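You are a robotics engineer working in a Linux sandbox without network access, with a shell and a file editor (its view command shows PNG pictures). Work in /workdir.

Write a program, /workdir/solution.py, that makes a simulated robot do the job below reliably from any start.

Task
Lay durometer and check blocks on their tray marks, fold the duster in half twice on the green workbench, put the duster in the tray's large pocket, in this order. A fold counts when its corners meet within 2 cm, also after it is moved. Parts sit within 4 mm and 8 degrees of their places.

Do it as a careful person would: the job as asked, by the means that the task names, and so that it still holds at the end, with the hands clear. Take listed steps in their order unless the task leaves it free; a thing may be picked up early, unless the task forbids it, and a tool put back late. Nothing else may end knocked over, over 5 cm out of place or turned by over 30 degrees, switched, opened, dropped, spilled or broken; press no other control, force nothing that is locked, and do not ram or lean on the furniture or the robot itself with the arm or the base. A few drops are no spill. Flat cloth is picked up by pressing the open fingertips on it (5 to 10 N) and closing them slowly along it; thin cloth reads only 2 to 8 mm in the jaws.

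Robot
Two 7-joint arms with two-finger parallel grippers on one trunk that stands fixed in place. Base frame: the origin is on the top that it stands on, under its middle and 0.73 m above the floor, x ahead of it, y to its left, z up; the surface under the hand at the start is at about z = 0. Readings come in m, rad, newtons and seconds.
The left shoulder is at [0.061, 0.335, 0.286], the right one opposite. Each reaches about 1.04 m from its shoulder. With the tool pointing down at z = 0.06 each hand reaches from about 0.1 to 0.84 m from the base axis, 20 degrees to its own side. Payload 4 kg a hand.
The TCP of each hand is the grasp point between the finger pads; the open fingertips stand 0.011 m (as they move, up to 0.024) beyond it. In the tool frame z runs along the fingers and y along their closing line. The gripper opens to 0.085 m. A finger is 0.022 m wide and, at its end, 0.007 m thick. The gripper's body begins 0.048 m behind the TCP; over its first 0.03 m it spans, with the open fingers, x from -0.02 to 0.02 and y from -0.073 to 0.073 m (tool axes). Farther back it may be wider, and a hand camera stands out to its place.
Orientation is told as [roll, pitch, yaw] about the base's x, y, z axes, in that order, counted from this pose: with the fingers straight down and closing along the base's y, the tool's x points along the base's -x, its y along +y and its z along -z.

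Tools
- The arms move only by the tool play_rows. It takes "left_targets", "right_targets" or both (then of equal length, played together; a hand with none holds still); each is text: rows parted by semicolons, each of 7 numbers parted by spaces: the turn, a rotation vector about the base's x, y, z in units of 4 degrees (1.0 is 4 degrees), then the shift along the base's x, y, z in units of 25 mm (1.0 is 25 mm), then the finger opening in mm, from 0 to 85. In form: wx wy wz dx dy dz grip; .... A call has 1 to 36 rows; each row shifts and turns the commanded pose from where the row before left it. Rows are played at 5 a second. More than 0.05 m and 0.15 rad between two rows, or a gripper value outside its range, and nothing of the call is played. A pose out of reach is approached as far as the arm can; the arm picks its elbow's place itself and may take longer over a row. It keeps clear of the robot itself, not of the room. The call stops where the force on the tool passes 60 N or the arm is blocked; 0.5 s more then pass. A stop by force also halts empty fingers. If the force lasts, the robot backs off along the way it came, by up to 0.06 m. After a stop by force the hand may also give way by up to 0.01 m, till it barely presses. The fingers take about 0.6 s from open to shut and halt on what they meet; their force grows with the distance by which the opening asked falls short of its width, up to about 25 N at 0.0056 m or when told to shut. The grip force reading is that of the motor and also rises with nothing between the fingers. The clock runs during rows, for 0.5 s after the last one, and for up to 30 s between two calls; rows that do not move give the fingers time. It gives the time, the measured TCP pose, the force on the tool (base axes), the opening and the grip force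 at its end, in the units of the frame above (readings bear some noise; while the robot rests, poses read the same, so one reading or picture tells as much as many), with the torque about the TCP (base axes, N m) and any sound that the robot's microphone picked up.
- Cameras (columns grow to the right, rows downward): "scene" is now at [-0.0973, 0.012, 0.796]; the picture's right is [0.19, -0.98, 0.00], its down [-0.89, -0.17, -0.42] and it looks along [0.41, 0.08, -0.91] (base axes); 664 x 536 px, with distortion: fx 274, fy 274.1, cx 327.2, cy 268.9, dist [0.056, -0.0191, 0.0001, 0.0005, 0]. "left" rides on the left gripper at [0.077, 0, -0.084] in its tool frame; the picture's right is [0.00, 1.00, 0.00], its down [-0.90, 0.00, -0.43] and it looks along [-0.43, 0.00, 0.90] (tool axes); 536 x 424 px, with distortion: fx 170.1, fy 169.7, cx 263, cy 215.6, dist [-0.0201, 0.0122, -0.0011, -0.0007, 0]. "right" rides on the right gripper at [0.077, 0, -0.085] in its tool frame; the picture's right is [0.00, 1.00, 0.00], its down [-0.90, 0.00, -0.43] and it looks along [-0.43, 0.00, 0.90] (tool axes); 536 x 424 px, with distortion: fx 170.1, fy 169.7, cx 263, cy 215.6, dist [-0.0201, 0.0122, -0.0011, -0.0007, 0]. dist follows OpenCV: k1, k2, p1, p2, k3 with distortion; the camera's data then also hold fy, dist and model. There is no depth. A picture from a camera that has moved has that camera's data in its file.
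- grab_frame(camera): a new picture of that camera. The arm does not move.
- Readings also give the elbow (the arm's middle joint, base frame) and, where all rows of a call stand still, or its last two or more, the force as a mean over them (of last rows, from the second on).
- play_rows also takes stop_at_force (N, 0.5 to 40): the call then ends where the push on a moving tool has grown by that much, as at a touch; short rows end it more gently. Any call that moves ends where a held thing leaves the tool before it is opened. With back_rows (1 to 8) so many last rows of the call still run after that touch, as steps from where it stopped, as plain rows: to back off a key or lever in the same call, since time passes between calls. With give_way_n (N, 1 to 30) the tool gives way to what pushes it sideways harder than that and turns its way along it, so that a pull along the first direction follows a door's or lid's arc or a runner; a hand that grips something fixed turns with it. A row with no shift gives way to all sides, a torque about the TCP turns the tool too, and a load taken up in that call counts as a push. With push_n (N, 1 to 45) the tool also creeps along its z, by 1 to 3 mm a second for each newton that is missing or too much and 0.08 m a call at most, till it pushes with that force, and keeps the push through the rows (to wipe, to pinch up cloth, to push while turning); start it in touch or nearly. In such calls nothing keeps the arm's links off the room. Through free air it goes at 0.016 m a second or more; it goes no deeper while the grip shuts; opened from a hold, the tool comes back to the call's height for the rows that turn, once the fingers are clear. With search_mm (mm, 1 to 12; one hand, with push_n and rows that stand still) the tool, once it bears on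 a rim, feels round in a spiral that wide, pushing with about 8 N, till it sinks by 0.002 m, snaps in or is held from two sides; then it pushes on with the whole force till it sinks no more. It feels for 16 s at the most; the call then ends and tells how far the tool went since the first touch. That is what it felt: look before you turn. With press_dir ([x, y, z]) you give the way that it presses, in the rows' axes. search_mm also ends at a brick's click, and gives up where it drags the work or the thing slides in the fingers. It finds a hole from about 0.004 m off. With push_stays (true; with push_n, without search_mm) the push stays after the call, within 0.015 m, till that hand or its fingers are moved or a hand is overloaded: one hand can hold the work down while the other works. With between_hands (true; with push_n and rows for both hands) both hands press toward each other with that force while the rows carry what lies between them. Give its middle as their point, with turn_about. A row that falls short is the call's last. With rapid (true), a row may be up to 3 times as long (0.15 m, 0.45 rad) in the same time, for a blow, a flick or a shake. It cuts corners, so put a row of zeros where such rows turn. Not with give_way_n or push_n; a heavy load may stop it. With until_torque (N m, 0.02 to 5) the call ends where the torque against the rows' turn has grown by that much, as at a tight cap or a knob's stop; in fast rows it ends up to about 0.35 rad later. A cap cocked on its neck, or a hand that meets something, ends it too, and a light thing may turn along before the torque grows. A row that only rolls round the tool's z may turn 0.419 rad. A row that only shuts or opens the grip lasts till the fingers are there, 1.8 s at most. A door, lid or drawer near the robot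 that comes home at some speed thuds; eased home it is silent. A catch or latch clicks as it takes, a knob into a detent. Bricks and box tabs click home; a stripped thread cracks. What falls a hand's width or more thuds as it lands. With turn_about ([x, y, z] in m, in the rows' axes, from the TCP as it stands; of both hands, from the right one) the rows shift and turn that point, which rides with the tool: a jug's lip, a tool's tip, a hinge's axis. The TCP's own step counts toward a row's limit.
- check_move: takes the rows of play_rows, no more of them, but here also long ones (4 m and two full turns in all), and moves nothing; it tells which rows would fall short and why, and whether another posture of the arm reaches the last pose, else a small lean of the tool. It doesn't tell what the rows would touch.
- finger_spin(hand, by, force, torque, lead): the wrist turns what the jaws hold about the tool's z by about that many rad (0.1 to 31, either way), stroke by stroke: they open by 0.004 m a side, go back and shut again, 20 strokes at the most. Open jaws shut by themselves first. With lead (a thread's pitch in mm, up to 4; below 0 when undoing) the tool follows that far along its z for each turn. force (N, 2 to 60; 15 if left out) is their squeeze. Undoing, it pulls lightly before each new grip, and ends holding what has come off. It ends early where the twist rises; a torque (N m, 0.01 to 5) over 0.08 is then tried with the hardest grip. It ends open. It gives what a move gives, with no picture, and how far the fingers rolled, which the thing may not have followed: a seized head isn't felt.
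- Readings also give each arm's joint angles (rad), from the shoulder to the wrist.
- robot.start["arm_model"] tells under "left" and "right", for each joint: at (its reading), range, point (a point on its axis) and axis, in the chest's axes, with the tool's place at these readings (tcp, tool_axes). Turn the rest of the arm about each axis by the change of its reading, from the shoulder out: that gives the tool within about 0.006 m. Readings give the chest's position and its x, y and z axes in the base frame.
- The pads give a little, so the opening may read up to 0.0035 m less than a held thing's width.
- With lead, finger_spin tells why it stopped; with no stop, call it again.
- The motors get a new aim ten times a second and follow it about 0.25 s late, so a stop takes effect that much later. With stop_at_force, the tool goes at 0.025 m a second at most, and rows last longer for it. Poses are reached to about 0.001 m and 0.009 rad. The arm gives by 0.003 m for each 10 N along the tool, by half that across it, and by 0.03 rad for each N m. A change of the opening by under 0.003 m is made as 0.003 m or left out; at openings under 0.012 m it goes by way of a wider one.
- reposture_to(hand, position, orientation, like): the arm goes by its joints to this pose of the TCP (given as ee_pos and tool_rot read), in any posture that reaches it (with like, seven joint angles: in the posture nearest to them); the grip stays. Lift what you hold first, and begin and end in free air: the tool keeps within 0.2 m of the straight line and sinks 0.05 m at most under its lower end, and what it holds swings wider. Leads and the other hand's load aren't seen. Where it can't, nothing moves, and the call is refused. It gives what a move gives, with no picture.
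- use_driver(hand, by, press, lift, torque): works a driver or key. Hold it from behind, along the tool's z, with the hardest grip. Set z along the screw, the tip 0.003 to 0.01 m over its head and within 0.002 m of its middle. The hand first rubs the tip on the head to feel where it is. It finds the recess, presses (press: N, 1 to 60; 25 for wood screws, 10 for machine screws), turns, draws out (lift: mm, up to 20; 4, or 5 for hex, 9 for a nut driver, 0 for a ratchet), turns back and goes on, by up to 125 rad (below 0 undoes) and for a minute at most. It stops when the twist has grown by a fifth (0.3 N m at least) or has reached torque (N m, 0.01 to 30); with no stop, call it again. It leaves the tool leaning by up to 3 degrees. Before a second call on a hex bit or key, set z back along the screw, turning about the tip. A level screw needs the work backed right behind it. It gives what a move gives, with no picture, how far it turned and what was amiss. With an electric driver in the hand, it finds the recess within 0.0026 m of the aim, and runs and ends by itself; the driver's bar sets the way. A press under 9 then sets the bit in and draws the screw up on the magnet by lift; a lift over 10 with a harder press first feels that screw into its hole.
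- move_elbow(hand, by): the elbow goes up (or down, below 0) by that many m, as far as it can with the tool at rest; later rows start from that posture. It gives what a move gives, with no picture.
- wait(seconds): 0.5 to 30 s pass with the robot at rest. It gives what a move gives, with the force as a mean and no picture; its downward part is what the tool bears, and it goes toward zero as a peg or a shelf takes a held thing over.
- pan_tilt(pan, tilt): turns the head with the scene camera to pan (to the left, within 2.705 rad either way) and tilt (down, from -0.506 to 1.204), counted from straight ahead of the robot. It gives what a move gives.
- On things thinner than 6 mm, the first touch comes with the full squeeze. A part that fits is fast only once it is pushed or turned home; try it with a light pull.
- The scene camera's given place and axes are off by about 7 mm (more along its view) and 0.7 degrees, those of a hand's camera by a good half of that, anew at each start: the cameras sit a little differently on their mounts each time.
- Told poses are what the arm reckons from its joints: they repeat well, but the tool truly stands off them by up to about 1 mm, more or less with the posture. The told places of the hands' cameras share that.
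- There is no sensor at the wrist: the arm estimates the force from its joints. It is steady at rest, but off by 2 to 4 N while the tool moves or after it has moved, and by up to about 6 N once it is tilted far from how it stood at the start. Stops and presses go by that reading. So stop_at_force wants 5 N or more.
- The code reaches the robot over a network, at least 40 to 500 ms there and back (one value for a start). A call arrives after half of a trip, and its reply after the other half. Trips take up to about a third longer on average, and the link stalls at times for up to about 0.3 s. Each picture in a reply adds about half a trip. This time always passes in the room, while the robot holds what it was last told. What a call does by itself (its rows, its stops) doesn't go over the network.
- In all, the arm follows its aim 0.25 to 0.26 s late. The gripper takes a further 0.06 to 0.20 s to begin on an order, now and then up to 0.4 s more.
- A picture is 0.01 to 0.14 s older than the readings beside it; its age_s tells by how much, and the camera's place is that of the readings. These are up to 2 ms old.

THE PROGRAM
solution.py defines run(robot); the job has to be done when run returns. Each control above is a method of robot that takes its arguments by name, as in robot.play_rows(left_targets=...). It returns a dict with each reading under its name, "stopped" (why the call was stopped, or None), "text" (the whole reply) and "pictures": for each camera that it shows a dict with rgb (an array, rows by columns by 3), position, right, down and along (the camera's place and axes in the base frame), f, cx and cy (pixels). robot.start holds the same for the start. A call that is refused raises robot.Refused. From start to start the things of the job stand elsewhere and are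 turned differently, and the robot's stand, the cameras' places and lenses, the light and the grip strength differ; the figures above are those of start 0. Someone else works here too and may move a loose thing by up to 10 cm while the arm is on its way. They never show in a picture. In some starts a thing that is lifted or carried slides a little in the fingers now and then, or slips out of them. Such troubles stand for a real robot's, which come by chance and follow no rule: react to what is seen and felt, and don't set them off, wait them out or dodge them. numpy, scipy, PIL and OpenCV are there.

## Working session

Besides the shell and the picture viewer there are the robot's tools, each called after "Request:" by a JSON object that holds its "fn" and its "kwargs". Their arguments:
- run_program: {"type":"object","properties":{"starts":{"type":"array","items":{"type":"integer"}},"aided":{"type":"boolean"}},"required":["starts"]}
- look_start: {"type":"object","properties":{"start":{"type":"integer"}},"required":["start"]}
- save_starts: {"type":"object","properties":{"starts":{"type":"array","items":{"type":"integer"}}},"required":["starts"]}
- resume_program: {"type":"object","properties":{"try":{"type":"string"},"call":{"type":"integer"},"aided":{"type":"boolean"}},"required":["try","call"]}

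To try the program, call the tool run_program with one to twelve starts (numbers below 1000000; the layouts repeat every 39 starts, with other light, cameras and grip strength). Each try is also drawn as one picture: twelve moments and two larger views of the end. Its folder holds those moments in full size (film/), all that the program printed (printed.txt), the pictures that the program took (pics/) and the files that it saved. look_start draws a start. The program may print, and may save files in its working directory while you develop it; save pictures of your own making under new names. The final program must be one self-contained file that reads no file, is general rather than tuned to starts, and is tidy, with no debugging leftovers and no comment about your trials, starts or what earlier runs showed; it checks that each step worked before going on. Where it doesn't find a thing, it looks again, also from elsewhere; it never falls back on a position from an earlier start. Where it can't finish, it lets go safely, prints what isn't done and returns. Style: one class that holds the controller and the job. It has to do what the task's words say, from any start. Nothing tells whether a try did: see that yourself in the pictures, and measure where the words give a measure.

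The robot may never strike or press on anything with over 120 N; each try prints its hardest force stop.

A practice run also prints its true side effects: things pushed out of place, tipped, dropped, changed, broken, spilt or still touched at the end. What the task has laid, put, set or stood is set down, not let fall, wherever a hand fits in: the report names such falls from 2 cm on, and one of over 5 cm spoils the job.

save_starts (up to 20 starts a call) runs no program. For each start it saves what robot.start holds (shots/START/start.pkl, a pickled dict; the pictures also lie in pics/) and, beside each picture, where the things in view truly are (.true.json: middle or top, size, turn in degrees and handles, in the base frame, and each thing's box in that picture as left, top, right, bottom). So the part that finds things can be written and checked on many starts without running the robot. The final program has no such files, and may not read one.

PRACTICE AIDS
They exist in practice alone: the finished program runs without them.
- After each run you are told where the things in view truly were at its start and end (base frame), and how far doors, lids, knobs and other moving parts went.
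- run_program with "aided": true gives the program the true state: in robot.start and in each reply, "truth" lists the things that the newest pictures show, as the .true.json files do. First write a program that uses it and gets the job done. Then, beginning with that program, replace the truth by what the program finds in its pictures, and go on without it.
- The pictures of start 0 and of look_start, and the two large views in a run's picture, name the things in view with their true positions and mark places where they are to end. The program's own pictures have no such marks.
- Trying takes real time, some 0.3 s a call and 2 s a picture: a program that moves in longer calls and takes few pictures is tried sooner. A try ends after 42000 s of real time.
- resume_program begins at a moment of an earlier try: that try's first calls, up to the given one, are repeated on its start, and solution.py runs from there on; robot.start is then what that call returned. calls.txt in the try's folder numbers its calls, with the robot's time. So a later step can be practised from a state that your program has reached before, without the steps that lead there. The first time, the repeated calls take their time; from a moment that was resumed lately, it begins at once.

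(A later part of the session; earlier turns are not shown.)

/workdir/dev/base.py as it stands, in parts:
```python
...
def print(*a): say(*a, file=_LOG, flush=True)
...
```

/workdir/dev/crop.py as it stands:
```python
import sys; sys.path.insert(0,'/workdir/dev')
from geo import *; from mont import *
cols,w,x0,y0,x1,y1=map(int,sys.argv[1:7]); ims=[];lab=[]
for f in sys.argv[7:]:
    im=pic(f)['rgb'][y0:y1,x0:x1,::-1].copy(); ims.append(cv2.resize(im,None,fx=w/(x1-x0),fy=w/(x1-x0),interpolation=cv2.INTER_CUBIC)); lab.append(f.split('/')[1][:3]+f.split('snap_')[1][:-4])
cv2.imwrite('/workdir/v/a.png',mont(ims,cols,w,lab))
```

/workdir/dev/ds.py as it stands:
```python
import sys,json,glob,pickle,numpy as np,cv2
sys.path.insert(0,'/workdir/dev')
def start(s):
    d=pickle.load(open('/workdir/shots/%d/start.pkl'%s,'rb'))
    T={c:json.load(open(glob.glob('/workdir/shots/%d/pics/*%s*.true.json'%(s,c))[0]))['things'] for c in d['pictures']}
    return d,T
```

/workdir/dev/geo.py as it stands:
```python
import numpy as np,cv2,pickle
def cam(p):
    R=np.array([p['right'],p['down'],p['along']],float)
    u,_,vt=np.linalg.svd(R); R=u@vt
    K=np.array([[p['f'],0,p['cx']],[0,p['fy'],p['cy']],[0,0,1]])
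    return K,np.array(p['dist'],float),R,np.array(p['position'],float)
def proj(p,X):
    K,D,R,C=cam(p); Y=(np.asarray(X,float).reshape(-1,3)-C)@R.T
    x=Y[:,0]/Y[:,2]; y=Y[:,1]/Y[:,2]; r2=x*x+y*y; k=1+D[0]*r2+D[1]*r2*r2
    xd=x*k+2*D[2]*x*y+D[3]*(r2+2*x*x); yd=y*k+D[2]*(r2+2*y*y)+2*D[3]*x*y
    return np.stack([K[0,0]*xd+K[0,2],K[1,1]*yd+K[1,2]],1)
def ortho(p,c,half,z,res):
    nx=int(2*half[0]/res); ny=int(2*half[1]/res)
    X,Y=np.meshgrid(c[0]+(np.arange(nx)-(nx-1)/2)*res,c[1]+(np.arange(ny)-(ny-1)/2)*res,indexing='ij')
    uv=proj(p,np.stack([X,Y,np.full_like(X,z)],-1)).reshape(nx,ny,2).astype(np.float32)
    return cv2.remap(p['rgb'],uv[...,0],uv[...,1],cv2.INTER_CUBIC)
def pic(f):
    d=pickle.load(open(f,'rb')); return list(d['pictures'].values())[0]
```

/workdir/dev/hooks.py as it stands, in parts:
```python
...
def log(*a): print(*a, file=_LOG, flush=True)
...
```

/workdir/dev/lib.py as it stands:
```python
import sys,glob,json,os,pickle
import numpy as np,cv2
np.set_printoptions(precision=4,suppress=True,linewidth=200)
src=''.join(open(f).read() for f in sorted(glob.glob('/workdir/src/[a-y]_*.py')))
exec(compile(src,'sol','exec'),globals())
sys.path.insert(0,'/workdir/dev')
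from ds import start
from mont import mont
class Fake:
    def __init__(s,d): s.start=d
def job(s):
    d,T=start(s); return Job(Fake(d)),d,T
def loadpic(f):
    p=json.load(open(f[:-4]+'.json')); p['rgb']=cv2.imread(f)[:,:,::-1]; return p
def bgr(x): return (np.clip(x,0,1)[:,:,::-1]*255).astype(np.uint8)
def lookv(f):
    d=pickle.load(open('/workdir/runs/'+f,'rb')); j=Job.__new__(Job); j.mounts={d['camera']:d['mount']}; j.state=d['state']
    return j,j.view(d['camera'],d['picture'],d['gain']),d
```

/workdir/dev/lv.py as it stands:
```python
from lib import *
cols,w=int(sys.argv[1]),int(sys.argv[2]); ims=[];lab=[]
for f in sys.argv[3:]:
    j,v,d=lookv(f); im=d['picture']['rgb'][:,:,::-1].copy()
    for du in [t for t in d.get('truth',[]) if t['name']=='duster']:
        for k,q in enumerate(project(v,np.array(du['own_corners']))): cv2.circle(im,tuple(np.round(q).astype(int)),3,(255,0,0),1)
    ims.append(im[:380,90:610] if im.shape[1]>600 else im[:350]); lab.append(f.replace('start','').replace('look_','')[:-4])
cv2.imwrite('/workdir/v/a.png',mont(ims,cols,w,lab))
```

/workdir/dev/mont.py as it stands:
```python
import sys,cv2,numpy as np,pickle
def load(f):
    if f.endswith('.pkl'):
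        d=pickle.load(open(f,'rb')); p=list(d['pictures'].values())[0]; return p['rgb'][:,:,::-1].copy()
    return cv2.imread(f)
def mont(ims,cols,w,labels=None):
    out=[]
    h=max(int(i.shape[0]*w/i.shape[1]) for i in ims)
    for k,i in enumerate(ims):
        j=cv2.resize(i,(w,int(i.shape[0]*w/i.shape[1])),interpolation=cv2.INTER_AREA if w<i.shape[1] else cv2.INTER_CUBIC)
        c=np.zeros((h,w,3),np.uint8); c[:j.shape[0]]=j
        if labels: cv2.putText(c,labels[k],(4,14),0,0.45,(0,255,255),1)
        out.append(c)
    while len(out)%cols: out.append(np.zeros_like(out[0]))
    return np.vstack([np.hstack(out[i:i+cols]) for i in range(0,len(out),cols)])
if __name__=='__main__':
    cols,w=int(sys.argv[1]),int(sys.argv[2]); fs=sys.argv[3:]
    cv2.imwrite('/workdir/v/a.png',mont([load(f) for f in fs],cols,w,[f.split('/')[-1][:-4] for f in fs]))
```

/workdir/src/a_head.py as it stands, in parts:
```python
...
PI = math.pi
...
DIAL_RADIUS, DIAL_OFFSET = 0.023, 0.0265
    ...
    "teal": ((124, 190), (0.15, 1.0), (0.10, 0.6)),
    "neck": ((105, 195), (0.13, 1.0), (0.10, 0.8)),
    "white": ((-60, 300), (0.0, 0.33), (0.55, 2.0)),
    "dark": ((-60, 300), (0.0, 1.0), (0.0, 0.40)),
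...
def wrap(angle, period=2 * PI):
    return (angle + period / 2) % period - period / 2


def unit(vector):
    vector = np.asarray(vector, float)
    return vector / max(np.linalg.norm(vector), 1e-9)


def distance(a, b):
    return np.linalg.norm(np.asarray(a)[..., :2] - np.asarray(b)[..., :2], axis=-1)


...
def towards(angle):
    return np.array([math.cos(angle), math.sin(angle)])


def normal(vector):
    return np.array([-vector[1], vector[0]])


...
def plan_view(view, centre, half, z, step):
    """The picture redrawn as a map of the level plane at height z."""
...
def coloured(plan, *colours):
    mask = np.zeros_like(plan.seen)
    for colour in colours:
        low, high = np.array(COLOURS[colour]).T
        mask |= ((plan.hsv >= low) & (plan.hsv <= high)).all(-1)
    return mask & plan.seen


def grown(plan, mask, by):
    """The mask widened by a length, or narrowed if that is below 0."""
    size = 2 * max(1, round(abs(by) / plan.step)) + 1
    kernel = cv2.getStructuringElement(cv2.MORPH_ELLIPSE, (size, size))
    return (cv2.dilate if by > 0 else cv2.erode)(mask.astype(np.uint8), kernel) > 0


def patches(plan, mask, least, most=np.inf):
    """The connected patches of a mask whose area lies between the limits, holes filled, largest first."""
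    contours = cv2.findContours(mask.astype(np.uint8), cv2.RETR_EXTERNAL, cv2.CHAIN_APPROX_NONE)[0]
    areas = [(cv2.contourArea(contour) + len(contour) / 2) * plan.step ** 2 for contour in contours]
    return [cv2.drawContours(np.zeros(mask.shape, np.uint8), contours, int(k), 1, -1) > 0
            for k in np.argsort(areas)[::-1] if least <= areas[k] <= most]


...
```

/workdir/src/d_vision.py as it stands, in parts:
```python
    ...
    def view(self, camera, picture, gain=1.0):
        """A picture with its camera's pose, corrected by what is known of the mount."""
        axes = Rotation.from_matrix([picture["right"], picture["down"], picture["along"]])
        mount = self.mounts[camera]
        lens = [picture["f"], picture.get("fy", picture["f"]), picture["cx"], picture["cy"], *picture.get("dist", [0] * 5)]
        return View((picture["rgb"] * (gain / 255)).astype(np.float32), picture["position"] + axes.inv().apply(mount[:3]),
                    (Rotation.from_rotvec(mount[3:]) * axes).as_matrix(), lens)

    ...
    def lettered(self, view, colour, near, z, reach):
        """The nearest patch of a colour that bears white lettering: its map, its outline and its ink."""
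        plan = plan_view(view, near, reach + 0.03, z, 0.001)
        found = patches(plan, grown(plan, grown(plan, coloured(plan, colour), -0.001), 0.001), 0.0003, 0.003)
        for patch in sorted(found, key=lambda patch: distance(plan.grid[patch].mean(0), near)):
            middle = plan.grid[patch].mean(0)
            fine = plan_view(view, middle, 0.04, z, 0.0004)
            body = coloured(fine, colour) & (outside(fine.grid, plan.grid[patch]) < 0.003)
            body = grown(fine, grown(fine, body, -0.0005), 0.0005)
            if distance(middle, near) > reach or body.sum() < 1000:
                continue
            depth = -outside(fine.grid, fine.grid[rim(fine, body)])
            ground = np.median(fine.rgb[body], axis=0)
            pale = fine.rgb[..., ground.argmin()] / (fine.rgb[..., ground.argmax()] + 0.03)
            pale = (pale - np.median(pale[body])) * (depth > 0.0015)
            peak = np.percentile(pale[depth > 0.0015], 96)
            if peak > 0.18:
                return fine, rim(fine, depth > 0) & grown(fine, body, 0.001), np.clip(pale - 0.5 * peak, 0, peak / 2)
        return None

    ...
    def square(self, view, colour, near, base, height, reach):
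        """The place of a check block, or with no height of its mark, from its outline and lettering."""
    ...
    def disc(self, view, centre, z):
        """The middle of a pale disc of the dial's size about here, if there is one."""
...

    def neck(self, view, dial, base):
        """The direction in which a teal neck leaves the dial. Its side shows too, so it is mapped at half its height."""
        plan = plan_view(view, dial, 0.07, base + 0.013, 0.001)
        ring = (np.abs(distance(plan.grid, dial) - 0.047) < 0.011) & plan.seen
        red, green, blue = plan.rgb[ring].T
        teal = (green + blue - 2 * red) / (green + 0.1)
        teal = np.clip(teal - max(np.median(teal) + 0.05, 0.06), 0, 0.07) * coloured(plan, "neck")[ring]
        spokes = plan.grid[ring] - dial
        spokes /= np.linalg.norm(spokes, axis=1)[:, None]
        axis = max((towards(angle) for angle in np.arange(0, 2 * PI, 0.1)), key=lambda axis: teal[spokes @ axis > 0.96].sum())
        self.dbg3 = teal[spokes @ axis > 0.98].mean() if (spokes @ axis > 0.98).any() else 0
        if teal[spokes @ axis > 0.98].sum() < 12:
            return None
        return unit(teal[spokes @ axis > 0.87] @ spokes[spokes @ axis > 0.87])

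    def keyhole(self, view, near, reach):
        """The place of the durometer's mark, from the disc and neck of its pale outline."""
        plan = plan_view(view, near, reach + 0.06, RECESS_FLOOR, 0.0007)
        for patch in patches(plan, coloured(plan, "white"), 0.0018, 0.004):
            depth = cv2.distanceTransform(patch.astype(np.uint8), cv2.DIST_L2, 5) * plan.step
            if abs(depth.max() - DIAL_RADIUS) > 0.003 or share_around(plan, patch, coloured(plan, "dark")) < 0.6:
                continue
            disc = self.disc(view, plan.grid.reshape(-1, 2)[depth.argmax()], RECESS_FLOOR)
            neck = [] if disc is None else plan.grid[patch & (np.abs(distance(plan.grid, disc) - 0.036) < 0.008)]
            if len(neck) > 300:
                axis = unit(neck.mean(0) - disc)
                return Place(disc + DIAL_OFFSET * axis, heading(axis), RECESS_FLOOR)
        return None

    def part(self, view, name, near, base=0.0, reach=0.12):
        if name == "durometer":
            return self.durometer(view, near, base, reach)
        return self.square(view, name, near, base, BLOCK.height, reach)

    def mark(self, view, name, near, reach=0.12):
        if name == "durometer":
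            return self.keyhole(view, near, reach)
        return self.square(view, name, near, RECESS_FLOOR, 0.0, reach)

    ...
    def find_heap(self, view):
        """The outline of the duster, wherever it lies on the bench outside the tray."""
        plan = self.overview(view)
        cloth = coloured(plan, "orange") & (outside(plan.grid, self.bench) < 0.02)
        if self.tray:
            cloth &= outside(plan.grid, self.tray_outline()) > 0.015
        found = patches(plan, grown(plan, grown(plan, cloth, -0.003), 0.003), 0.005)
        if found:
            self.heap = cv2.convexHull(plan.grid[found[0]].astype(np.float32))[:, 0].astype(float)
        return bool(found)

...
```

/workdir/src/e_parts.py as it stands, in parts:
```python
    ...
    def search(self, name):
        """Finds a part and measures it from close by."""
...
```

```bash
cd /workdir && cat runs/040_start1/log.txt | cut -c1-200; python3 dev/crop.py 3 600 130 70 400 310 runs/040_start1/snap_00[2-7]*.pkl
```

```text
snap 0 flat (574 -159 1) (590 160 1) (267 165 1) (262 -165 1) 0.97
shut dz 1.9 t 58.0 left (300 132 25) F [-4.3, -0.3, 5.0] w 0.0012 29.5
shut dz 1.6 t 58.0 right (288 -140 25) F [1.3, -2.4, 5.2] w 0.0015 29.7
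snap 1 nip (577 -158 2) (585 162 1) (297 137 0) (288 -140 2) 0.93
snap 2 mid (578 -157 2) (585 162 1) (455 125 87) (479 -139 88) 0.54
snap 3 mid (578 -157 2) (585 162 1) (455 125 87) (479 -139 88) 0.54
snap 4 f1 (575 -160 1) (595 157 1) (558 150 16) (553 -144 14) 0.51
snap 5 f1 (575 -160 1) (595 157 1) (558 150 16) (553 -144 14) 0.51
combed dz 1.9 t 70.4 left (554 115 12) F [-5.6, -2.9, 3.7] w 0.0856 0.6
combed dz 1.6 t 70.4 right (535 -119 12) F [-0.7, 1.2, 3.4] w 0.0859 1.9
snap 6 comb (590 -158 1) (608 163 1) (586 167 7) (581 -155 13) 0.5
snap 7 comb (590 -158 1) (608 163 1) (586 167 7) (581 -155 13) 0.5
```

View /workdir/v/a.png

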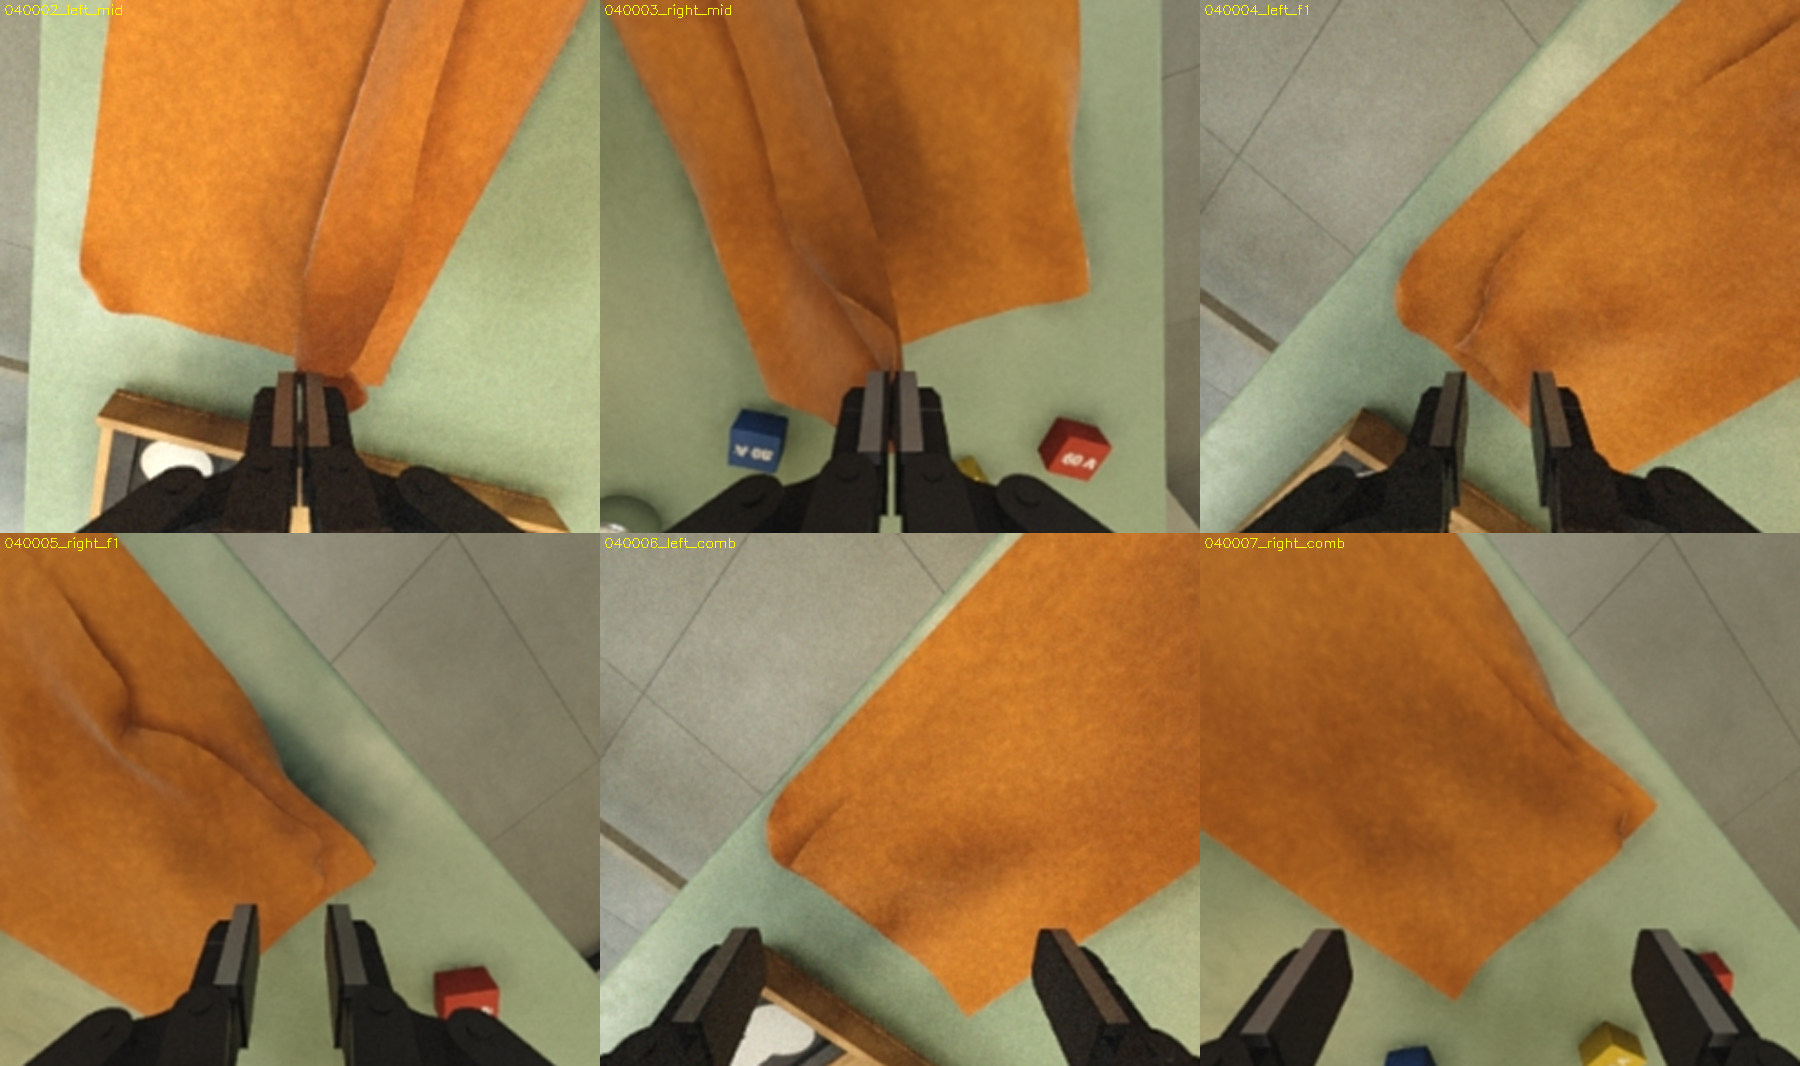

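```bash
cd /workdir
cat dev/p1.py; grep -n "SHORT\|miss" runs/025_start38/log.txt | cut -c1-260 | head; sed -n 1,200p runs/025_start38/log.txt | cut -c1-210 | head -75
```

```text
import traceback, functools
def near_truth(j, name, point):
    T = [t for t in j.state.get('truth', []) if t['name'] == ('dial durometer' if name == 'durometer' else 'check block')]
    return min(T, key=lambda t: distance(t['centre'], point)) if T else None
_look = Job.look
def look(j, camera):
    r = j.robot.grab_frame(camera=camera); j.state['truth'] = r.get('truth', []); _N[0] += 1
    v = j.view(camera, r['pictures'][camera], j.gains[camera])
    pickle.dump(dict(picture=r['pictures'][camera], camera=camera, gain=j.gains[camera], mount=j.mounts[camera].copy(), truth=r.get('truth', []), state={k: v for k, v in j.state.items() if k not in ('pictures', 'arm_model')}), open('look_%03d.pkl' % _N[0], 'wb'))
    return v
Job.look = look
def fmt(x):
    if isinstance(x, Place): return 'P(%.1f %.1f a%.1f z%.0f)' % (1000 * x.point[0], 1000 * x.point[1], math.degrees(x.angle), 1000 * x.base)
    if isinstance(x, Hold): return 'H(%s %s %.2f %.1f)' % (x.hand[0], x.name[0], x.pitch, x.turn)
    if isinstance(x, View): return 'view%d' % _N[0]
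    if isinstance(x, np.ndarray): return str(x.round(4).tolist())
    if isinstance(x, (float, np.floating)): return '%.4f' % x
    if isinstance(x, (tuple, list)): return '[' + ' '.join(fmt(y) for y in x) + ']'
    return str(x)
def trace(name, after=None):
    f = getattr(Job, name)
    @functools.wraps(f)
    def g(j, *a, **k):
        try: r = f(j, *a, **k)
        except Setback as e: log('%.0f' % j.state['t'], name, fmt(a), 'SETBACK', e); raise
        log('%.0f' % j.state['t'], name, fmt(a), '->', fmt(r), after(j, a, r) if after else '')
        return r
    setattr(Job, name, g)
def cmp_truth(j, a, r):
    t = r and near_truth(j, a[1], r.point)
    return 'err %s yaw %.1f z %s tilt %s' % ((1000 * (r.point - t['centre'][:2])).round(1), math.degrees(wrap(r.angle - math.radians(t['yaw']))), t['centre'][2], t['tilt']) if t else ''
def held(j, a, r):
    t = near_truth(j, a[1], j.position('left')); p = j.pose('left')
    return 'held rel %s z %.4f yaw %.1f tilt %s' % ((1000 * frame(p[3]) @ (t['centre'][:2] - p[:2])).round(1), t['centre'][2] - p[2], t['yaw'] - math.degrees(wrap(p[3])), t['tilt']) if t else ''
trace('part', cmp_truth); trace('mark', held); trace('calibrate', lambda j, a, r: str(j.mounts[a[0]].round(4)))
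trace('pick', lambda j, a, r: 'w %s' % j.width(r[0].hand)); trace('lower', lambda j, a, r: 'touch' if j.state['stopped'] else ''); trace('seated'); trace('lay');
def run(robot):
    j = Job(robot)
    try:
        j.survey(); j.lay_parts()
        j.travel(j.parking(*HANDS)); j.look('scene')
    except Exception: log(traceback.format_exc()); print(traceback.format_exc()[-300:])
    log('done', j.state['t'], time.time() - _T0)
5:  SHORT t 31.6 None ['right hand out of reach, approached as far as the arm can: row 9 (row 9: joint 1 at its end (1 is at the shoulder); short by 0.021 m and 0.017 rad)']
6:    right miss [-0.024 -0.23  -0.001  0.5   -0.234 -0.1  ] aim [ 0.218  0.06   0.073  3.28  -0.072  0.515] [3.06, -1.36, 1.6, 2.176, 0.902, 1.508, -1.389]
7:  SHORT t 32.8 None ['right hand out of reach, approached as far as the arm can: row 2 (row 2: joint 1 at its end (1 is at the shoulder); short by 0.024 m and 0.0 rad)']
8:    right miss [-0.024 -0.229  0.     0.491 -0.232 -0.099] aim [ 0.218  0.06   0.073  3.28  -0.072  0.515] [3.06, -1.279, 1.674, 2.173, 0.869, 1.429, -1.319]
25:  SHORT t 114.8 None ['right hand out of reach, approached as far as the arm can: row 15 (row 15: joint 1 at its end (1 is at the shoulder); short by 0.008 m and 0.017 rad)']
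26:    right miss [ 0.03  -0.051 -0.    -0.144  0.008 -0.001] aim [ 0.221 -0.06   0.07   6.338 -0.     0.   ] [3.058, -1.112, 1.597, 2.368, 1.26, 1.223, 0.827]
27:  SHORT t 115.9 None ['right hand out of reach, approached as far as the arm can: row 2 (row 2: joint 1 at its end (1 is at the shoulder); short by 0.016 m and 0.052 rad)']
28:    right miss [ 0.033 -0.051  0.001 -0.155  0.     0.   ] aim [ 0.221 -0.06   0.07   6.338 -0.     0.   ] [3.058, -1.108, 1.6, 2.356, 1.251, 1.23, 0.831]
51:  SHORT t 195.6 None ['right hand out of reach, approached as far as the arm can: row 11 (row 11: joint 1 at its end (1 is at the shoulder); short by 0.009 m and 0.0 rad)']
52:    right miss [ 0.033 -0.051 -0.     0.019  0.005 -0.001] aim [ 0.22  -0.06   0.069  2.838 -0.    -0.   ] [3.061, -1.035, 1.672, 2.363, 1.241, 1.129, -2.466]
16 calibrate [left [0.4654, 0.363] 0.0110] -> None [ 0.001   0.0003  0.0003  0.0011 -0.0034  0.0016]
19 part [view8 durometer [0.1643, -0.3662] 0.0000] -> P(185.0 -373.3 a-168.4 z0) err [-3.  -0.3] yaw -0.4 z 0.012 tilt 0
23 part [view9 durometer [0.185, -0.3733] 0.0000] -> P(186.7 -371.5 a-170.6 z0) err [-1.3  1.5] yaw -2.6 z 0.012 tilt 0
28 pick [durometer P(185.0 -373.3 a-168.4 z0) 0] -> [H(r d -0.52 0.0) False] w 0.026
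  SHORT t 31.6 None ['right hand out of reach, approached as far as the arm can: row 9 (row 9: joint 1 at its end (1 is at the shoulder); short by 0.021 m and 0.017 rad)']
    right miss [-0.024 -0.23  -0.001  0.5   -0.234 -0.1  ] aim [ 0.218  0.06   0.073  3.28  -0.072  0.515] [3.06, -1.36, 1.6, 2.176, 0.902, 1.508, -1.389]
  SHORT t 32.8 None ['right hand out of reach, approached as far as the arm can: row 2 (row 2: joint 1 at its end (1 is at the shoulder); short by 0.024 m and 0.0 rad)']
    right miss [-0.024 -0.229  0.     0.491 -0.232 -0.099] aim [ 0.218  0.06   0.073  3.28  -0.072  0.515] [3.06, -1.279, 1.674, 2.173, 0.869, 1.429, -1.319]
43 part [view11 durometer [0.1733, -0.1737] 0.0000] -> P(199.1 -168.5 a-143.6 z0) err [0.1 0.5] yaw 0.4 z 0.012 tilt 0
44 part [view12 durometer [0.1991, -0.1685] 0.0000] -> P(198.9 -168.2 a-144.5 z0) err [-0.1  0.8] yaw -0.5 z 0.012 tilt 0
52 part [view13 durometer [0.1989, -0.1682] 0.0000] -> P(197.9 -167.6 a-144.7 z0) err [-1.1  1.4] yaw -0.7 z 0.012 tilt 0
57 pick [durometer P(198.9 -168.2 a-144.5 z0) 0] -> [H(r d -0.18 0.0) False] w 0.026
63 lower [H(r d -0.18 0.0) [0.22, 0.06] 0.0000 3.2797] -> 0.0000 
70 part [view14 durometer [0.22, 0.06] 0.0000] -> P(220.7 60.9 a-173.2 z0) err [0.7 0.9] yaw -1.2 z 0.012 tilt 0
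75 pick [durometer P(220.0 60.0 a187.9 z0) 0] -> [H(l d 0.00 0.0) True] w 0.026
79 mark [view15 durometer [0.4684, 0.2393]] -> P(467.5 240.1 a89.6 z11) held rel [-10.1   0.1] z -0.0156 yaw 0.2 tilt 1
83 lower [H(l d 0.00 0.0) [0.4675, 0.2401] 0.0110 1.5638] -> 0.0110 
86 part [view16 durometer [0.4675, 0.2401] 0.0110] -> P(468.1 240.1 a89.2 z11) err [0.1 0.1] yaw -0.8 z 0.023 tilt 0
86 seated [durometer] -> True 
86 lay [durometer] -> None 
90 part [view18 yellow [0.4176, -0.4069] 0.0000] -> P(429.2 -418.7 a-55.9 z0) err [0.2 0.3] yaw 0.1 z 0.01 tilt 0
104 calibrate [right [0.4292, -0.4187] 0.0200] -> None [ 0.0012  0.0018 -0.0046  0.0053  0.0007 -0.0029]
105 part [view24 yellow [0.4292, -0.4187] 0.0000] -> P(428.7 -419.1 a-56.4 z0) err [-0.3 -0.1] yaw -0.4 z 0.01 tilt 0
111 pick [yellow P(429.2 -418.7 a-55.9 z0) 0] -> [H(r y 0.00 0.0) False] w 0.0288
  SHORT t 114.8 None ['right hand out of reach, approached as far as the arm can: row 15 (row 15: joint 1 at its end (1 is at the shoulder); short by 0.008 m and 0.017 rad)']
    right miss [ 0.03  -0.051 -0.    -0.144  0.008 -0.001] aim [ 0.221 -0.06   0.07   6.338 -0.     0.   ] [3.058, -1.112, 1.597, 2.368, 1.26, 1.223, 0.827]
  SHORT t 115.9 None ['right hand out of reach, approached as far as the arm can: row 2 (row 2: joint 1 at its end (1 is at the shoulder); short by 0.016 m and 0.052 rad)']
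    right miss [ 0.033 -0.051  0.001 -0.155  0.     0.   ] aim [ 0.221 -0.06   0.07   6.338 -0.     0.   ] [3.058, -1.108, 1.6, 2.356, 1.251, 1.23, 0.831]
124 part [view26 yellow [0.2473, -0.1013] 0.0000] -> P(255.5 -109.3 a-8.2 z0) err [-0.5 -0.3] yaw 0.8 z 0.01 tilt 0
128 part [view27 yellow [0.2555, -0.1093] 0.0000] -> P(255.5 -109.2 a-8.0 z0) err [-0.5 -0.2] yaw 1.0 z 0.01 tilt 0
133 pick [yellow P(255.5 -109.3 a-8.2 z0) 0] -> [H(l y 0.00 0.0) True] w 0.0291
137 mark [view28 yellow [0.468, 0.3151]] -> P(467.3 315.4 a90.0 z11) held rel [-0.6 -0.4] z -0.0233 yaw 0.2 tilt 1
141 lower [H(l y 0.00 0.0) [0.4673, 0.3154] 0.0110 1.5704] -> 0.0110 
144 part [view29 yellow [0.4673, 0.3154] 0.0110] -> P(468.2 315.9 a90.0 z11) err [ 0.2 -0.1] yaw 0.0 z 0.021 tilt 0
144 seated [yellow] -> True 
144 lay [yellow] -> None 
148 part [view31 red [0.3445, -0.2356] 0.0000] -> P(354.5 -244.4 a-150.8 z0) err [-0.5  0.6] yaw -0.8 z 0.01 tilt 0
153 part [view32 red [0.3545, -0.2444] 0.0000] -> P(355.3 -244.3 a-150.8 z0) err [0.3 0.7] yaw -0.8 z 0.01 tilt 0
159 pick [red P(354.5 -244.4 a-150.8 z0) 0] -> [H(l r 0.00 0.0) True] w 0.0288
164 mark [view33 red [0.4673, 0.3539]] -> P(467.6 353.7 a90.0 z11) held rel [ 0.  -0.7] z -0.0227 yaw 0.1 tilt 0
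168 lower [H(l r 0.00 0.0) [0.4676, 0.3537] 0.0110 1.5714] -> 0.0114 
172 part [view34 red [0.4676, 0.3537] 0.0110] -> P(468.0 353.6 a90.0 z11) err [ 0.  -0.4] yaw -0.0 z 0.021 tilt 0
172 seated [red] -> True 
172 lay [red] -> None 
175 part [view36 blue [0.4092, -0.2849] 0.0000] -> P(419.8 -295.3 a166.7 z0) err [-0.2 -0.3] yaw -0.3 z 0.01 tilt 0
177 part [view37 blue [0.4198, -0.2953] 0.0000] -> P(419.8 -295.6 a166.7 z0) err [-0.2 -0.6] yaw -0.3 z 0.01 tilt 0
181 pick [blue P(419.8 -295.3 a166.7 z0) 0] SETBACK it is not in the fingers
185 part [view39 blue [0.3674, -0.316] 0.0000] -> P(377.4 -327.6 a164.8 z0) err [-0.6  0.4] yaw -0.2 z 0.01 tilt 0
186 part [view40 blue [0.3774, -0.3276] 0.0000] -> P(377.6 -327.9 a164.8 z0) err [-0.4  0.1] yaw -0.2 z 0.01 tilt 0
192 pick [blue P(377.4 -327.6 a164.8 z0) 0] -> [H(r b 0.00 0.0) False] w 0.0291
  SHORT t 195.6 None ['right hand out of reach, approached as far as the arm can: row 11 (row 11: joint 1 at its end (1 is at the shoulder); short by 0.009 m and 0.0 rad)']
    right miss [ 0.033 -0.051 -0.     0.019  0.005 -0.001] aim [ 0.22  -0.06   0.069  2.838 -0.    -0.   ] [3.061, -1.035, 1.672, 2.363, 1.241, 1.129, -2.466]
  SHORT t 196.7 None ['right hand out of reach, approached as far as the arm can: row 2 (row 2: joint 1 at its end (1 is at the shoulder); short by 0.015 m and 0.0 rad)']
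    right miss [ 0.032 -0.052  0.001  0.017  0.003 -0.001] aim [ 0.22  -0.06   0.069  2.838 -0.    -0.   ] [3.058, -1.079, 1.627, 2.365, 1.25, 1.189, -2.489]
203 part [view42 blue [0.2469, -0.1051] 0.0000] -> P(254.0 -112.6 a160.9 z0) err [-0.   0.4] yaw -0.1 z 0.01 tilt 0
206 part [view43 blue [0.254, -0.1126] 0.0000] -> P(254.7 -112.5 a160.8 z0) err [0.7 0.5] yaw -0.2 z 0.01 tilt 0
211 pick [blue P(254.0 -112.6 a160.9 z0) 0] -> [H(l b 0.00 0.0) True] w 0.0291
217 mark [view44 blue [0.4675, 0.3922]] -> P(466.8 390.2 a90.0 z11) held rel [-0.5 -0.2] z -0.0222 yaw -0.3 tilt 1
221 lower [H(l b 0.00 0.0) [0.4668, 0.3902] 0.0110 1.5701] -> 0.0112 
224 part [view45 blue [0.4668, 0.3902] 0.0110] -> P(467.9 390.9 a90.0 z11) err [-0.1 -0.1] yaw -0.0 z 0.021 tilt 0
224 seated [blue] -> True 
224 lay [blue] -> None 
done 225.8 611.9599907398224
```

```bash
cd /workdir/dev && python3 lv.py 2 700 025_start13/look_009.pkl 025_start13/look_022.pkl 025_start13/look_060.pkl 025_start36/look_008.pkl; grep -n "None" ../runs/025_start13/log.txt ../runs/025_start36/log.txt | cut -c1-220
```

```text
../runs/025_start13/log.txt:1:15 calibrate [left [0.4235, 0.2055] 0.0110] -> None [-0.      0.0006 -0.0033 -0.0002 -0.004   0.0037]
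../runs/025_start13/log.txt:3:21 part [view9 durometer [0.4004, -0.5722] 0.0000] -> None 
../runs/025_start13/log.txt:5:43 part [view22 durometer [0.3995, -0.5702] 0.0000] -> None 
../runs/025_start13/log.txt:22:134 lay [durometer] -> None 
../runs/025_start13/log.txt:24:151 calibrate [right [0.2355, -0.5968] 0.0200] -> None [ 0.0028  0.0005 -0.0027 -0.0001 -0.0047 -0.0011]
../runs/025_start13/log.txt:34:189 lay [yellow] -> None 
../runs/025_start13/log.txt:45:231 lay [red] -> None 
../runs/025_start13/log.txt:46:234 part [view60 blue [0.4408, -0.4382] 0.0000] -> None 
../runs/025_start13/log.txt:57:293 lay [blue] -> None 
../runs/025_start36/log.txt:1:15 calibrate [left [0.4698, 0.162] 0.0110] -> None [-0.0035 -0.0014  0.0024  0.0003  0.0028  0.0042]
../runs/025_start36/log.txt:2:18 part [view8 durometer [0.4565, -0.6289] 0.0000] -> None 
../runs/025_start36/log.txt:14:81 lay [durometer] -> None 
../runs/025_start36/log.txt:20:123 calibrate [right [0.43, -0.09] 0.0200] -> None [-0.0066 -0.003  -0.0041 -0.0021  0.0007  0.0034]
../runs/025_start36/log.txt:30:159 lay [yellow] -> None 
../runs/025_start36/log.txt:46:218 lay [red] -> None 
../runs/025_start36/log.txt:57:258 lay [blue] -> None 
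```

View /workdir/v/a.png

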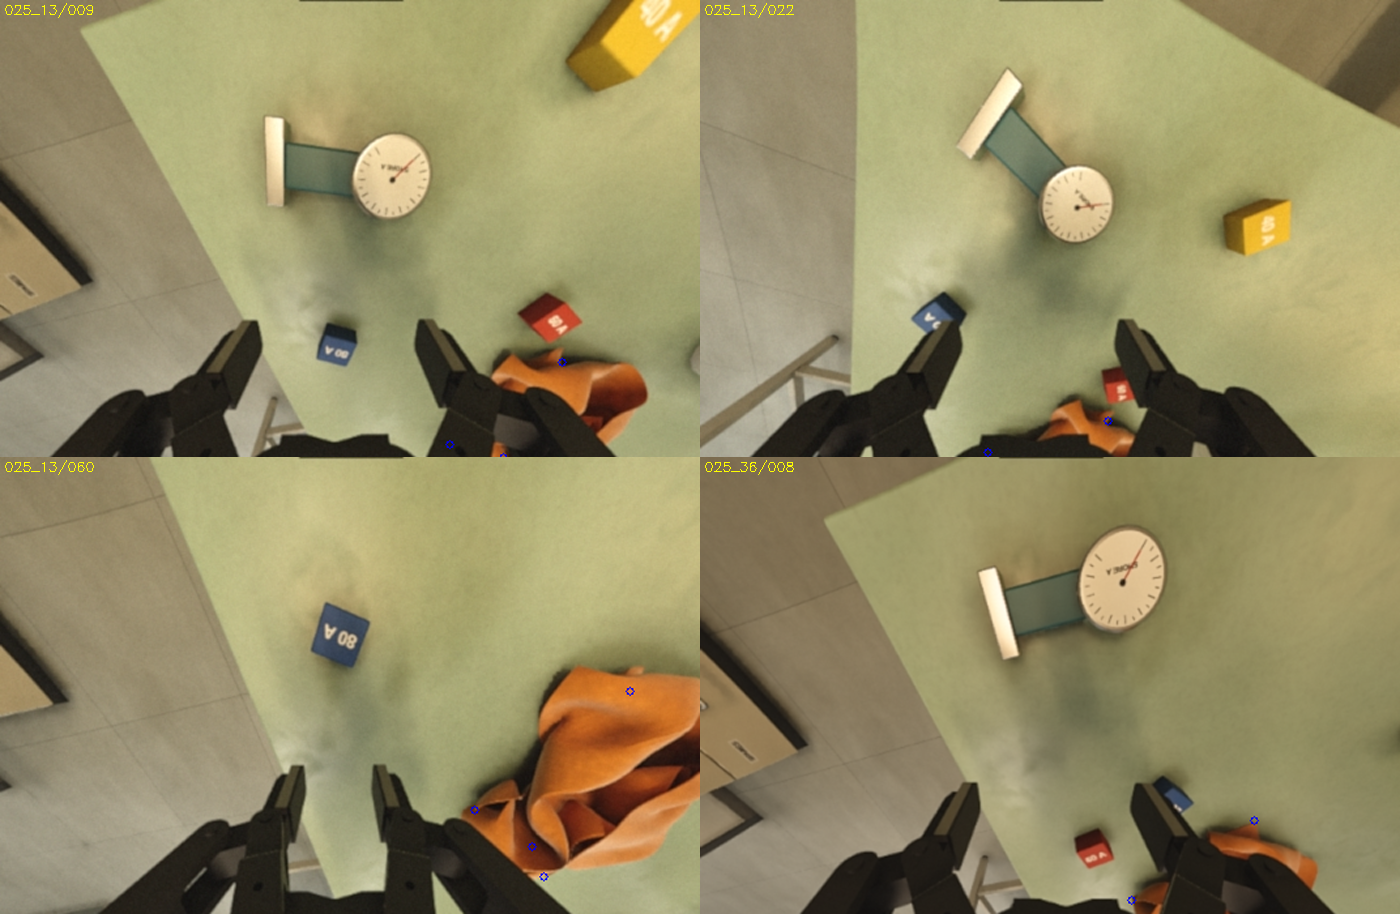

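```bash
cd /workdir/dev && cat t_lab.py | head -40; cat > t.py <<'EOF'
from lib import *
for f,near in (('025_start13/look_009.pkl',[0.4004,-0.5722]),('025_start13/look_022.pkl',[0.3995,-0.5702]),('025_start36/look_008.pkl',[0.4565,-0.6289])):
    j,v,d=lookv(f); t=[t for t in d['truth'] if t['name']=='dial durometer'][0]; c=np.array(t['centre'][:2]); a=towards(math.radians(t['yaw']))
    dial=j.disc(v,c-DIAL_OFFSET*a,0.024); print(f,dial,j.dbg2,d['gain'])
    print(j.neck(v,c-DIAL_OFFSET*a,0.0),j.dbg3)
    p=plan_view(v,c+0.02*a,0.006,0.02,0.001); print('neck',p.rgb.mean((0,1)),p.hsv.mean((0,1)))
    p=plan_view(v,c+0.02*a+0.035*normal(a),0.006,0.02,0.001); print('bench',p.rgb.mean((0,1)),p.hsv.mean((0,1)))
j,v,d=lookv('025_start13/look_060.pkl'); near=np.array([0.4408,-0.4382])
print([t['centre'] for t in d['truth'] if t['name']=='check block'])
r=j.lettered(v,'blue',near,0.02,0.12); print(r is not None, j.square(v,'blue',near,0,0.02,0.12))
p=plan_view(v,near,0.06,0.02,0.0005); m=coloured(p,'blue'); im=bgr(p.rgb).copy(); im2=im.copy(); im2[m]=(255,0,255)
t=min([t for t in d['truth'] if t['name']=='check block'],key=lambda t:distance(t['centre'],near)); k=distance(p.grid,t['centre'])<0.013; print(np.percentile(p.hsv[k],[10,50,70],axis=0))
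cv2.imwrite('/workdir/v/a.png',np.hstack([im,im2]))
EOF
python3 t.py
```

```text
from lib import *
import re
prof={};Q=[]
for run in sys.argv[1:]:
  for line in open('/workdir/runs/%s/log.txt'%run):
    m=re.match(r'\d+ (part|mark) \[view(\d+) (\w+) \[([-\d.]+), ([-\d.]+)\]( [\d.]+)?',line)
    if not m: continue
    j,v,d=lookv('%s/look_%03d.pkl'%(run,int(m[2]))); name=m[3]; near=np.array([float(m[4]),float(m[5])])
    T=[t for t in d['truth'] if t['name']==('dial durometer' if name=='durometer' else 'check block')]
    if m[1]=='part':
        t=min(T,key=lambda t:distance(t['centre'],near)); base=t['centre'][2]-SHAPES[name].height/2
        r=j.part(v,name,near,base)
        if r is None: print(run,m[2],name,'NONE'); continue
        e=(r.point-t['centre'][:2])*1000; a=np.degrees(wrap(r.angle-np.radians(t['yaw'])))
        if name!='durometer':
            pass
        if name=='durometer': Q.append((*j.dbg2,j.dbg3))
        if np.abs(e).max()>2 or abs(a)>2: print(run,m[2],name,e.round(1),round(a,1))
    else:
        p=j.pose('left'); t=min(T,key=lambda t:distance(t['centre'],p)); S=SHAPES[name]
        base=p[2]-(.0275 if name=='durometer' else .0323)
        r=j.part(v,name,p[:2],base,0.03); F=frame(p[3]); lab=j.label(v,name,p[:2],base+.02,0.03) if name!='durometer' else None; q=getattr(j,'dbg2',0)
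        mk=j.mark(v,name,near)
        print(run,m[2],name,'true',(1000*F@(t['centre'][:2]-p[:2])).round(1),'dz %.1f'%(1000*(t['centre'][2]-S.height/2-base)),t['tilt'],'seen',r and (1000*F@(r.point-p[:2])).round(1),'label',lab is not None and (1000*F@(lab-p[:2])).round(1),'mark',mk and ((1000*mk.point).round(1),float(round(np.degrees(mk.angle),1))),np.array([q,j.dbg2]).ravel() if name=='durometer' else '')
for n,P in prof.items(): print(n,(100*np.mean([p[0] for p in P],0)).round().astype(int),'worst ratios',np.sort([p[1] for p in P])[-3:])
print(np.percentile(Q,[0,10,50,100],axis=0).T)
025_start13/look_009.pkl None (np.float64(0.34444444444444444), np.float64(0.023236212449564215)) [0.7962 0.8805 0.8493]
None 0.027859062
neck [0.3308 0.3932 0.2892] [96.1811  0.2644  0.3932]
bench [0.4532 0.4906 0.334 ] [74.3402  0.3194  0.4906]
025_start13/look_022.pkl [ 0.3737 -0.5625] (np.float64(0.8777777777777778), np.float64(0.022417006196674152)) [0.7962 0.8805 0.8493]
[ 0.9735 -0.2288] 0.03284623
neck [0.3583 0.4327 0.3311] [103.992    0.235    0.4327]
bench [0.5867 0.6211 0.4298] [70.8026  0.3081  0.6211]
025_start36/look_008.pkl None (np.float64(0.28888888888888886), np.float64(0.02363500635333445)) [0.8227 0.9398 0.9093]
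None 0.013854761
neck [0.3229 0.3776 0.2744] [93.0269  0.2744  0.3776]
bench [0.437  0.4652 0.3089] [70.8666  0.3359  0.4652]
[[0.417, 0.166, 0.021], [0.417, 0.204, 0.021], [0.44, -0.437, 0.01]]
False None
[[ 64.7947   0.1158   0.2712]
 [204.3315   0.3236   0.3026]
 [206.7498   0.3571   0.3336]]
```

```bash
cd /workdir && python3 - <<'EOF'
import re
s=open('src/d_vision.py').read()
a=s.index('    def neck('); b=s.index('    def keyhole(')
s=s[:a]+'''    def neck(self, view, dial, base):
        """The direction in which a teal neck leaves the dial. Its side shows too, so it is mapped at half its height."""
        plan = plan_view(view, dial, 0.07, base + 0.013, 0.001)
        ring = (np.abs(distance(plan.grid, dial) - 0.048) < 0.016) & plan.seen
        red, green, blue = plan.rgb[ring].T
        teal = np.clip((2 * green + blue - 3 * red) / (green + 0.1), -0.2, 0.4) - 0.4 * coloured(plan, "blue")[ring]
        axes, contrasts = np.array([towards(angle) for angle in np.arange(0, 2 * PI, 0.04)]), []
        for axis in axes:
            along, across = ((plan.grid[ring] - dial) @ np.array([axis, normal(axis)]).T).T
            bands = [teal[(np.abs(along - 0.046) < 0.011) & (np.abs(across - place) < half)]
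                     for place, half in ((0.0, 0.013), (-0.021, 0.005), (0.021, 0.005))]
            means = [band.sum() / max(len(band), 1) for band in bands]
            contrasts.append(means[0] - max(means[1:]) if means[0] > 0.03 else 0.0)
        best = np.argmax(contrasts)
        weights = np.clip(contrasts - 0.6 * contrasts[best], 0, None) * (axes @ axes[best] > 0.9)
        self.dbg3 = contrasts[best]
        return unit(weights @ axes) if contrasts[best] > 0.07 else None

'''+s[b:]
open('src/d_vision.py','w').write(s)
EOF
cd dev && cat > t.py <<'EOF'
from lib import *
import re,time
E=[]
for run in sorted(glob.glob('/workdir/runs/02[45]_*')):
  run=run.split('/')[-1]
  for line in open('/workdir/runs/%s/log.txt'%run):
    m=re.match(r'\d+ part \[view(\d+) (durometer) \[([-\d.]+), ([-\d.]+)\]',line)
    if not m: continue
    j,v,d=lookv('%s/look_%03d.pkl'%(run,int(m[1]))); near=np.array([float(m[3]),float(m[4])])
    T=[t for t in d['truth'] if t['name']=='dial durometer']
    if not T: continue
    t=T[0]; base=t['centre'][2]-.012; t0=time.time()
    r=j.part(v,'durometer',near,base); dt=time.time()-t0
    if r is None: print(run,m[1],'NONE',j.dbg2,j.dbg3); continue
    e=(r.point-t['centre'][:2])*1000; a=np.degrees(wrap(r.angle-np.radians(t['yaw']))); E.append((a,j.dbg3,dt,base))
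    if abs(a)>2: print(run,m[1],d['camera'],e.round(1),round(a,1),round(j.dbg3,2),base)
E=np.array(E); print(len(E),np.percentile(E,[0,10,50,90,100],axis=0).T, E[:,0].std())
j,v,d=lookv('025_start13/look_060.pkl'); near=np.array([0.4408,-0.4382])
p=plan_view(v,near,0.03,0.02,0.0002); m=coloured(p,'blue'); im=bgr(p.rgb).copy(); im2=im.copy(); im2[m]=(255,0,255)
cv2.imwrite('/workdir/v/a.png',np.hstack([im,im2]))
EOF
python3 t.py
```

```text
024_start0 10 left [-1.1  1.7] -3.5 0.19 0.0Traceback (most recent call last):
  File "/workdir/dev/t.py", line 13, in <module>
    r=j.part(v,'durometer',near,base); dt=time.time()-t0
  File "sol", line 524, in part
  File "sol", line 484, in durometer
  File "sol", line 504, in neck
TypeError: unsupported operand type(s) for -: 'list' and 'float'
```

View /workdir/v/a.png

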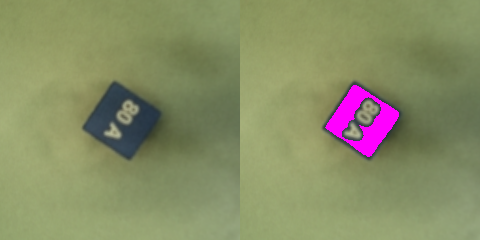

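```bash
cd /workdir && python3 - <<'EOF'
s=open('src/d_vision.py').read()
s=s.replace("weights = np.clip(contrasts - 0.6 * contrasts[best], 0, None)","weights = np.clip(np.array(contrasts) - 0.6 * contrasts[best], 0, None)")
s=s.replace("found = patches(plan, grown(plan, grown(plan, coloured(plan, colour), -0.001), 0.001), 0.0003, 0.003)","found = patches(plan, closed(plan, opened(plan, coloured(plan, colour), 0.001), 0.005), 0.0003, 0.003)")
s=s.replace("body = grown(fine, grown(fine, body, -0.0005), 0.0005)","body = opened(fine, body, 0.0005)")
s=s.replace("grown(plan, grown(plan, cloth, -0.003), 0.003)","opened(plan, cloth, 0.003)")
open('src/d_vision.py','w').write(s)
s=open('src/a_head.py').read()
s=s.replace('''def patches(plan,''','''def opened(plan, mask, by):
    return grown(plan, grown(plan, mask, -by), by)


def closed(plan, mask, by):
    return grown(plan, grown(plan, mask, by), -by)


def patches(plan,''')
s=s.replace('''    "neck": ((105, 195), (0.13, 1.0), (0.10, 0.8)),\n''','')
open('src/a_head.py','w').write(s)
EOF
cd dev; python3 t.py; cat > t2.py <<'EOF'
from lib import *
import re,time
E=[]
for run in sorted(glob.glob('/workdir/runs/025_*')):
  run=run.split('/')[-1]
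  for line in open('/workdir/runs/%s/log.txt'%run):
    m=re.match(r'\d+ (part|mark) \[view(\d+) (yellow|red|blue) \[([-\d.]+), ([-\d.]+)\]',line)
    if not m: continue
    j,v,d=lookv('%s/look_%03d.pkl'%(run,int(m[2]))); near=np.array([float(m[4]),float(m[5])]); name=m[3]
    if m[1]=='mark':
        r=j.mark(v,name,near); old=re.search(r'P\(([-\d.]+) ([-\d.]+)',line)
        if r is None or old and distance(r.point*1000,[float(old[1]),float(old[2])])>0.5: print(run,m[2],'mark',r,line)
        continue
    t=min([t for t in d['truth'] if t['name']=='check block'],key=lambda t:distance(t['centre'],near)); base=t['centre'][2]-.01
    r=j.part(v,name,near,base)
    if r is None: print(run,m[2],name,'NONE'); continue
    e=(r.point-t['centre'][:2])*1000; a=np.degrees(wrap(r.angle-np.radians(t['yaw']))); E.append((*e,a))
    if abs(a)>2: print(run,m[2],d['camera'],e.round(1),round(a,1),base)
E=np.array(E); print(len(E),np.percentile(E,[0,10,50,90,100],axis=0).T)
EOF
python3 t2.py
```

```text
024_start0 10 left [-1.1  1.7] -3.5 0.19 0.0
024_start0 19 left [0.5 1.4] -2.5 0.3 0.0
025_start23 24 mark Place(point=array([0.4673, 0.3532]), angle=np.float64(1.5711538766436064), base=0.011) 150 mark [view24 red [0.4674, 0.3538]] -> P(467.2 353.8 a90.1 z11) held rel [-1.1 -0.3] z -0.0226 yaw 0.3 tilt 1

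025_start38 44 mark Place(point=array([0.4668, 0.3907]), angle=np.float64(1.5711987674340735), base=0.011) 217 mark [view44 blue [0.4675, 0.3922]] -> P(466.8 390.2 a90.0 z11) held rel [-0.5 -0.2] z -0.0222 yaw -0.3 tilt 1

025_start7 37 mark Place(point=array([0.5172, 0.366 ]), angle=np.float64(1.5714231408462995), base=0.011) 147 mark [view37 yellow [0.5181, 0.3651]] -> P(517.2 365.5 a89.9 z11) held rel [0.5 0.9] z -0.0225 yaw 0.4 tilt 1

025_start9 16 right [-1.8 -1.7] 2.5 0.0
025_start9 28 mark Place(point=array([0.4168, 0.4036]), angle=np.float64(1.5737080818141789), base=0.011) 137 mark [view28 red [0.417, 0.4041]] -> P(417.4 403.7 a90.1 z11) held rel [-0.4  0.3] z -0.0219 yaw -0.2 tilt 1

103 [[-7.4614 -0.9567  0.3127  1.1752  5.9   ]
 [-6.4486 -0.7734  0.136   0.8317  4.0338]
 [-1.5454 -0.6796 -0.0266  0.5116  2.5483]]Traceback (most recent call last):
  File "/workdir/dev/t.py", line 14, in <module>
    if r is None: print(run,m[1],'NONE',j.dbg2,j.dbg3); continue
                                               ^^^^^^
AttributeError: 'Job' object has no attribute 'dbg3'. Did you mean: 'dbg2'?
```

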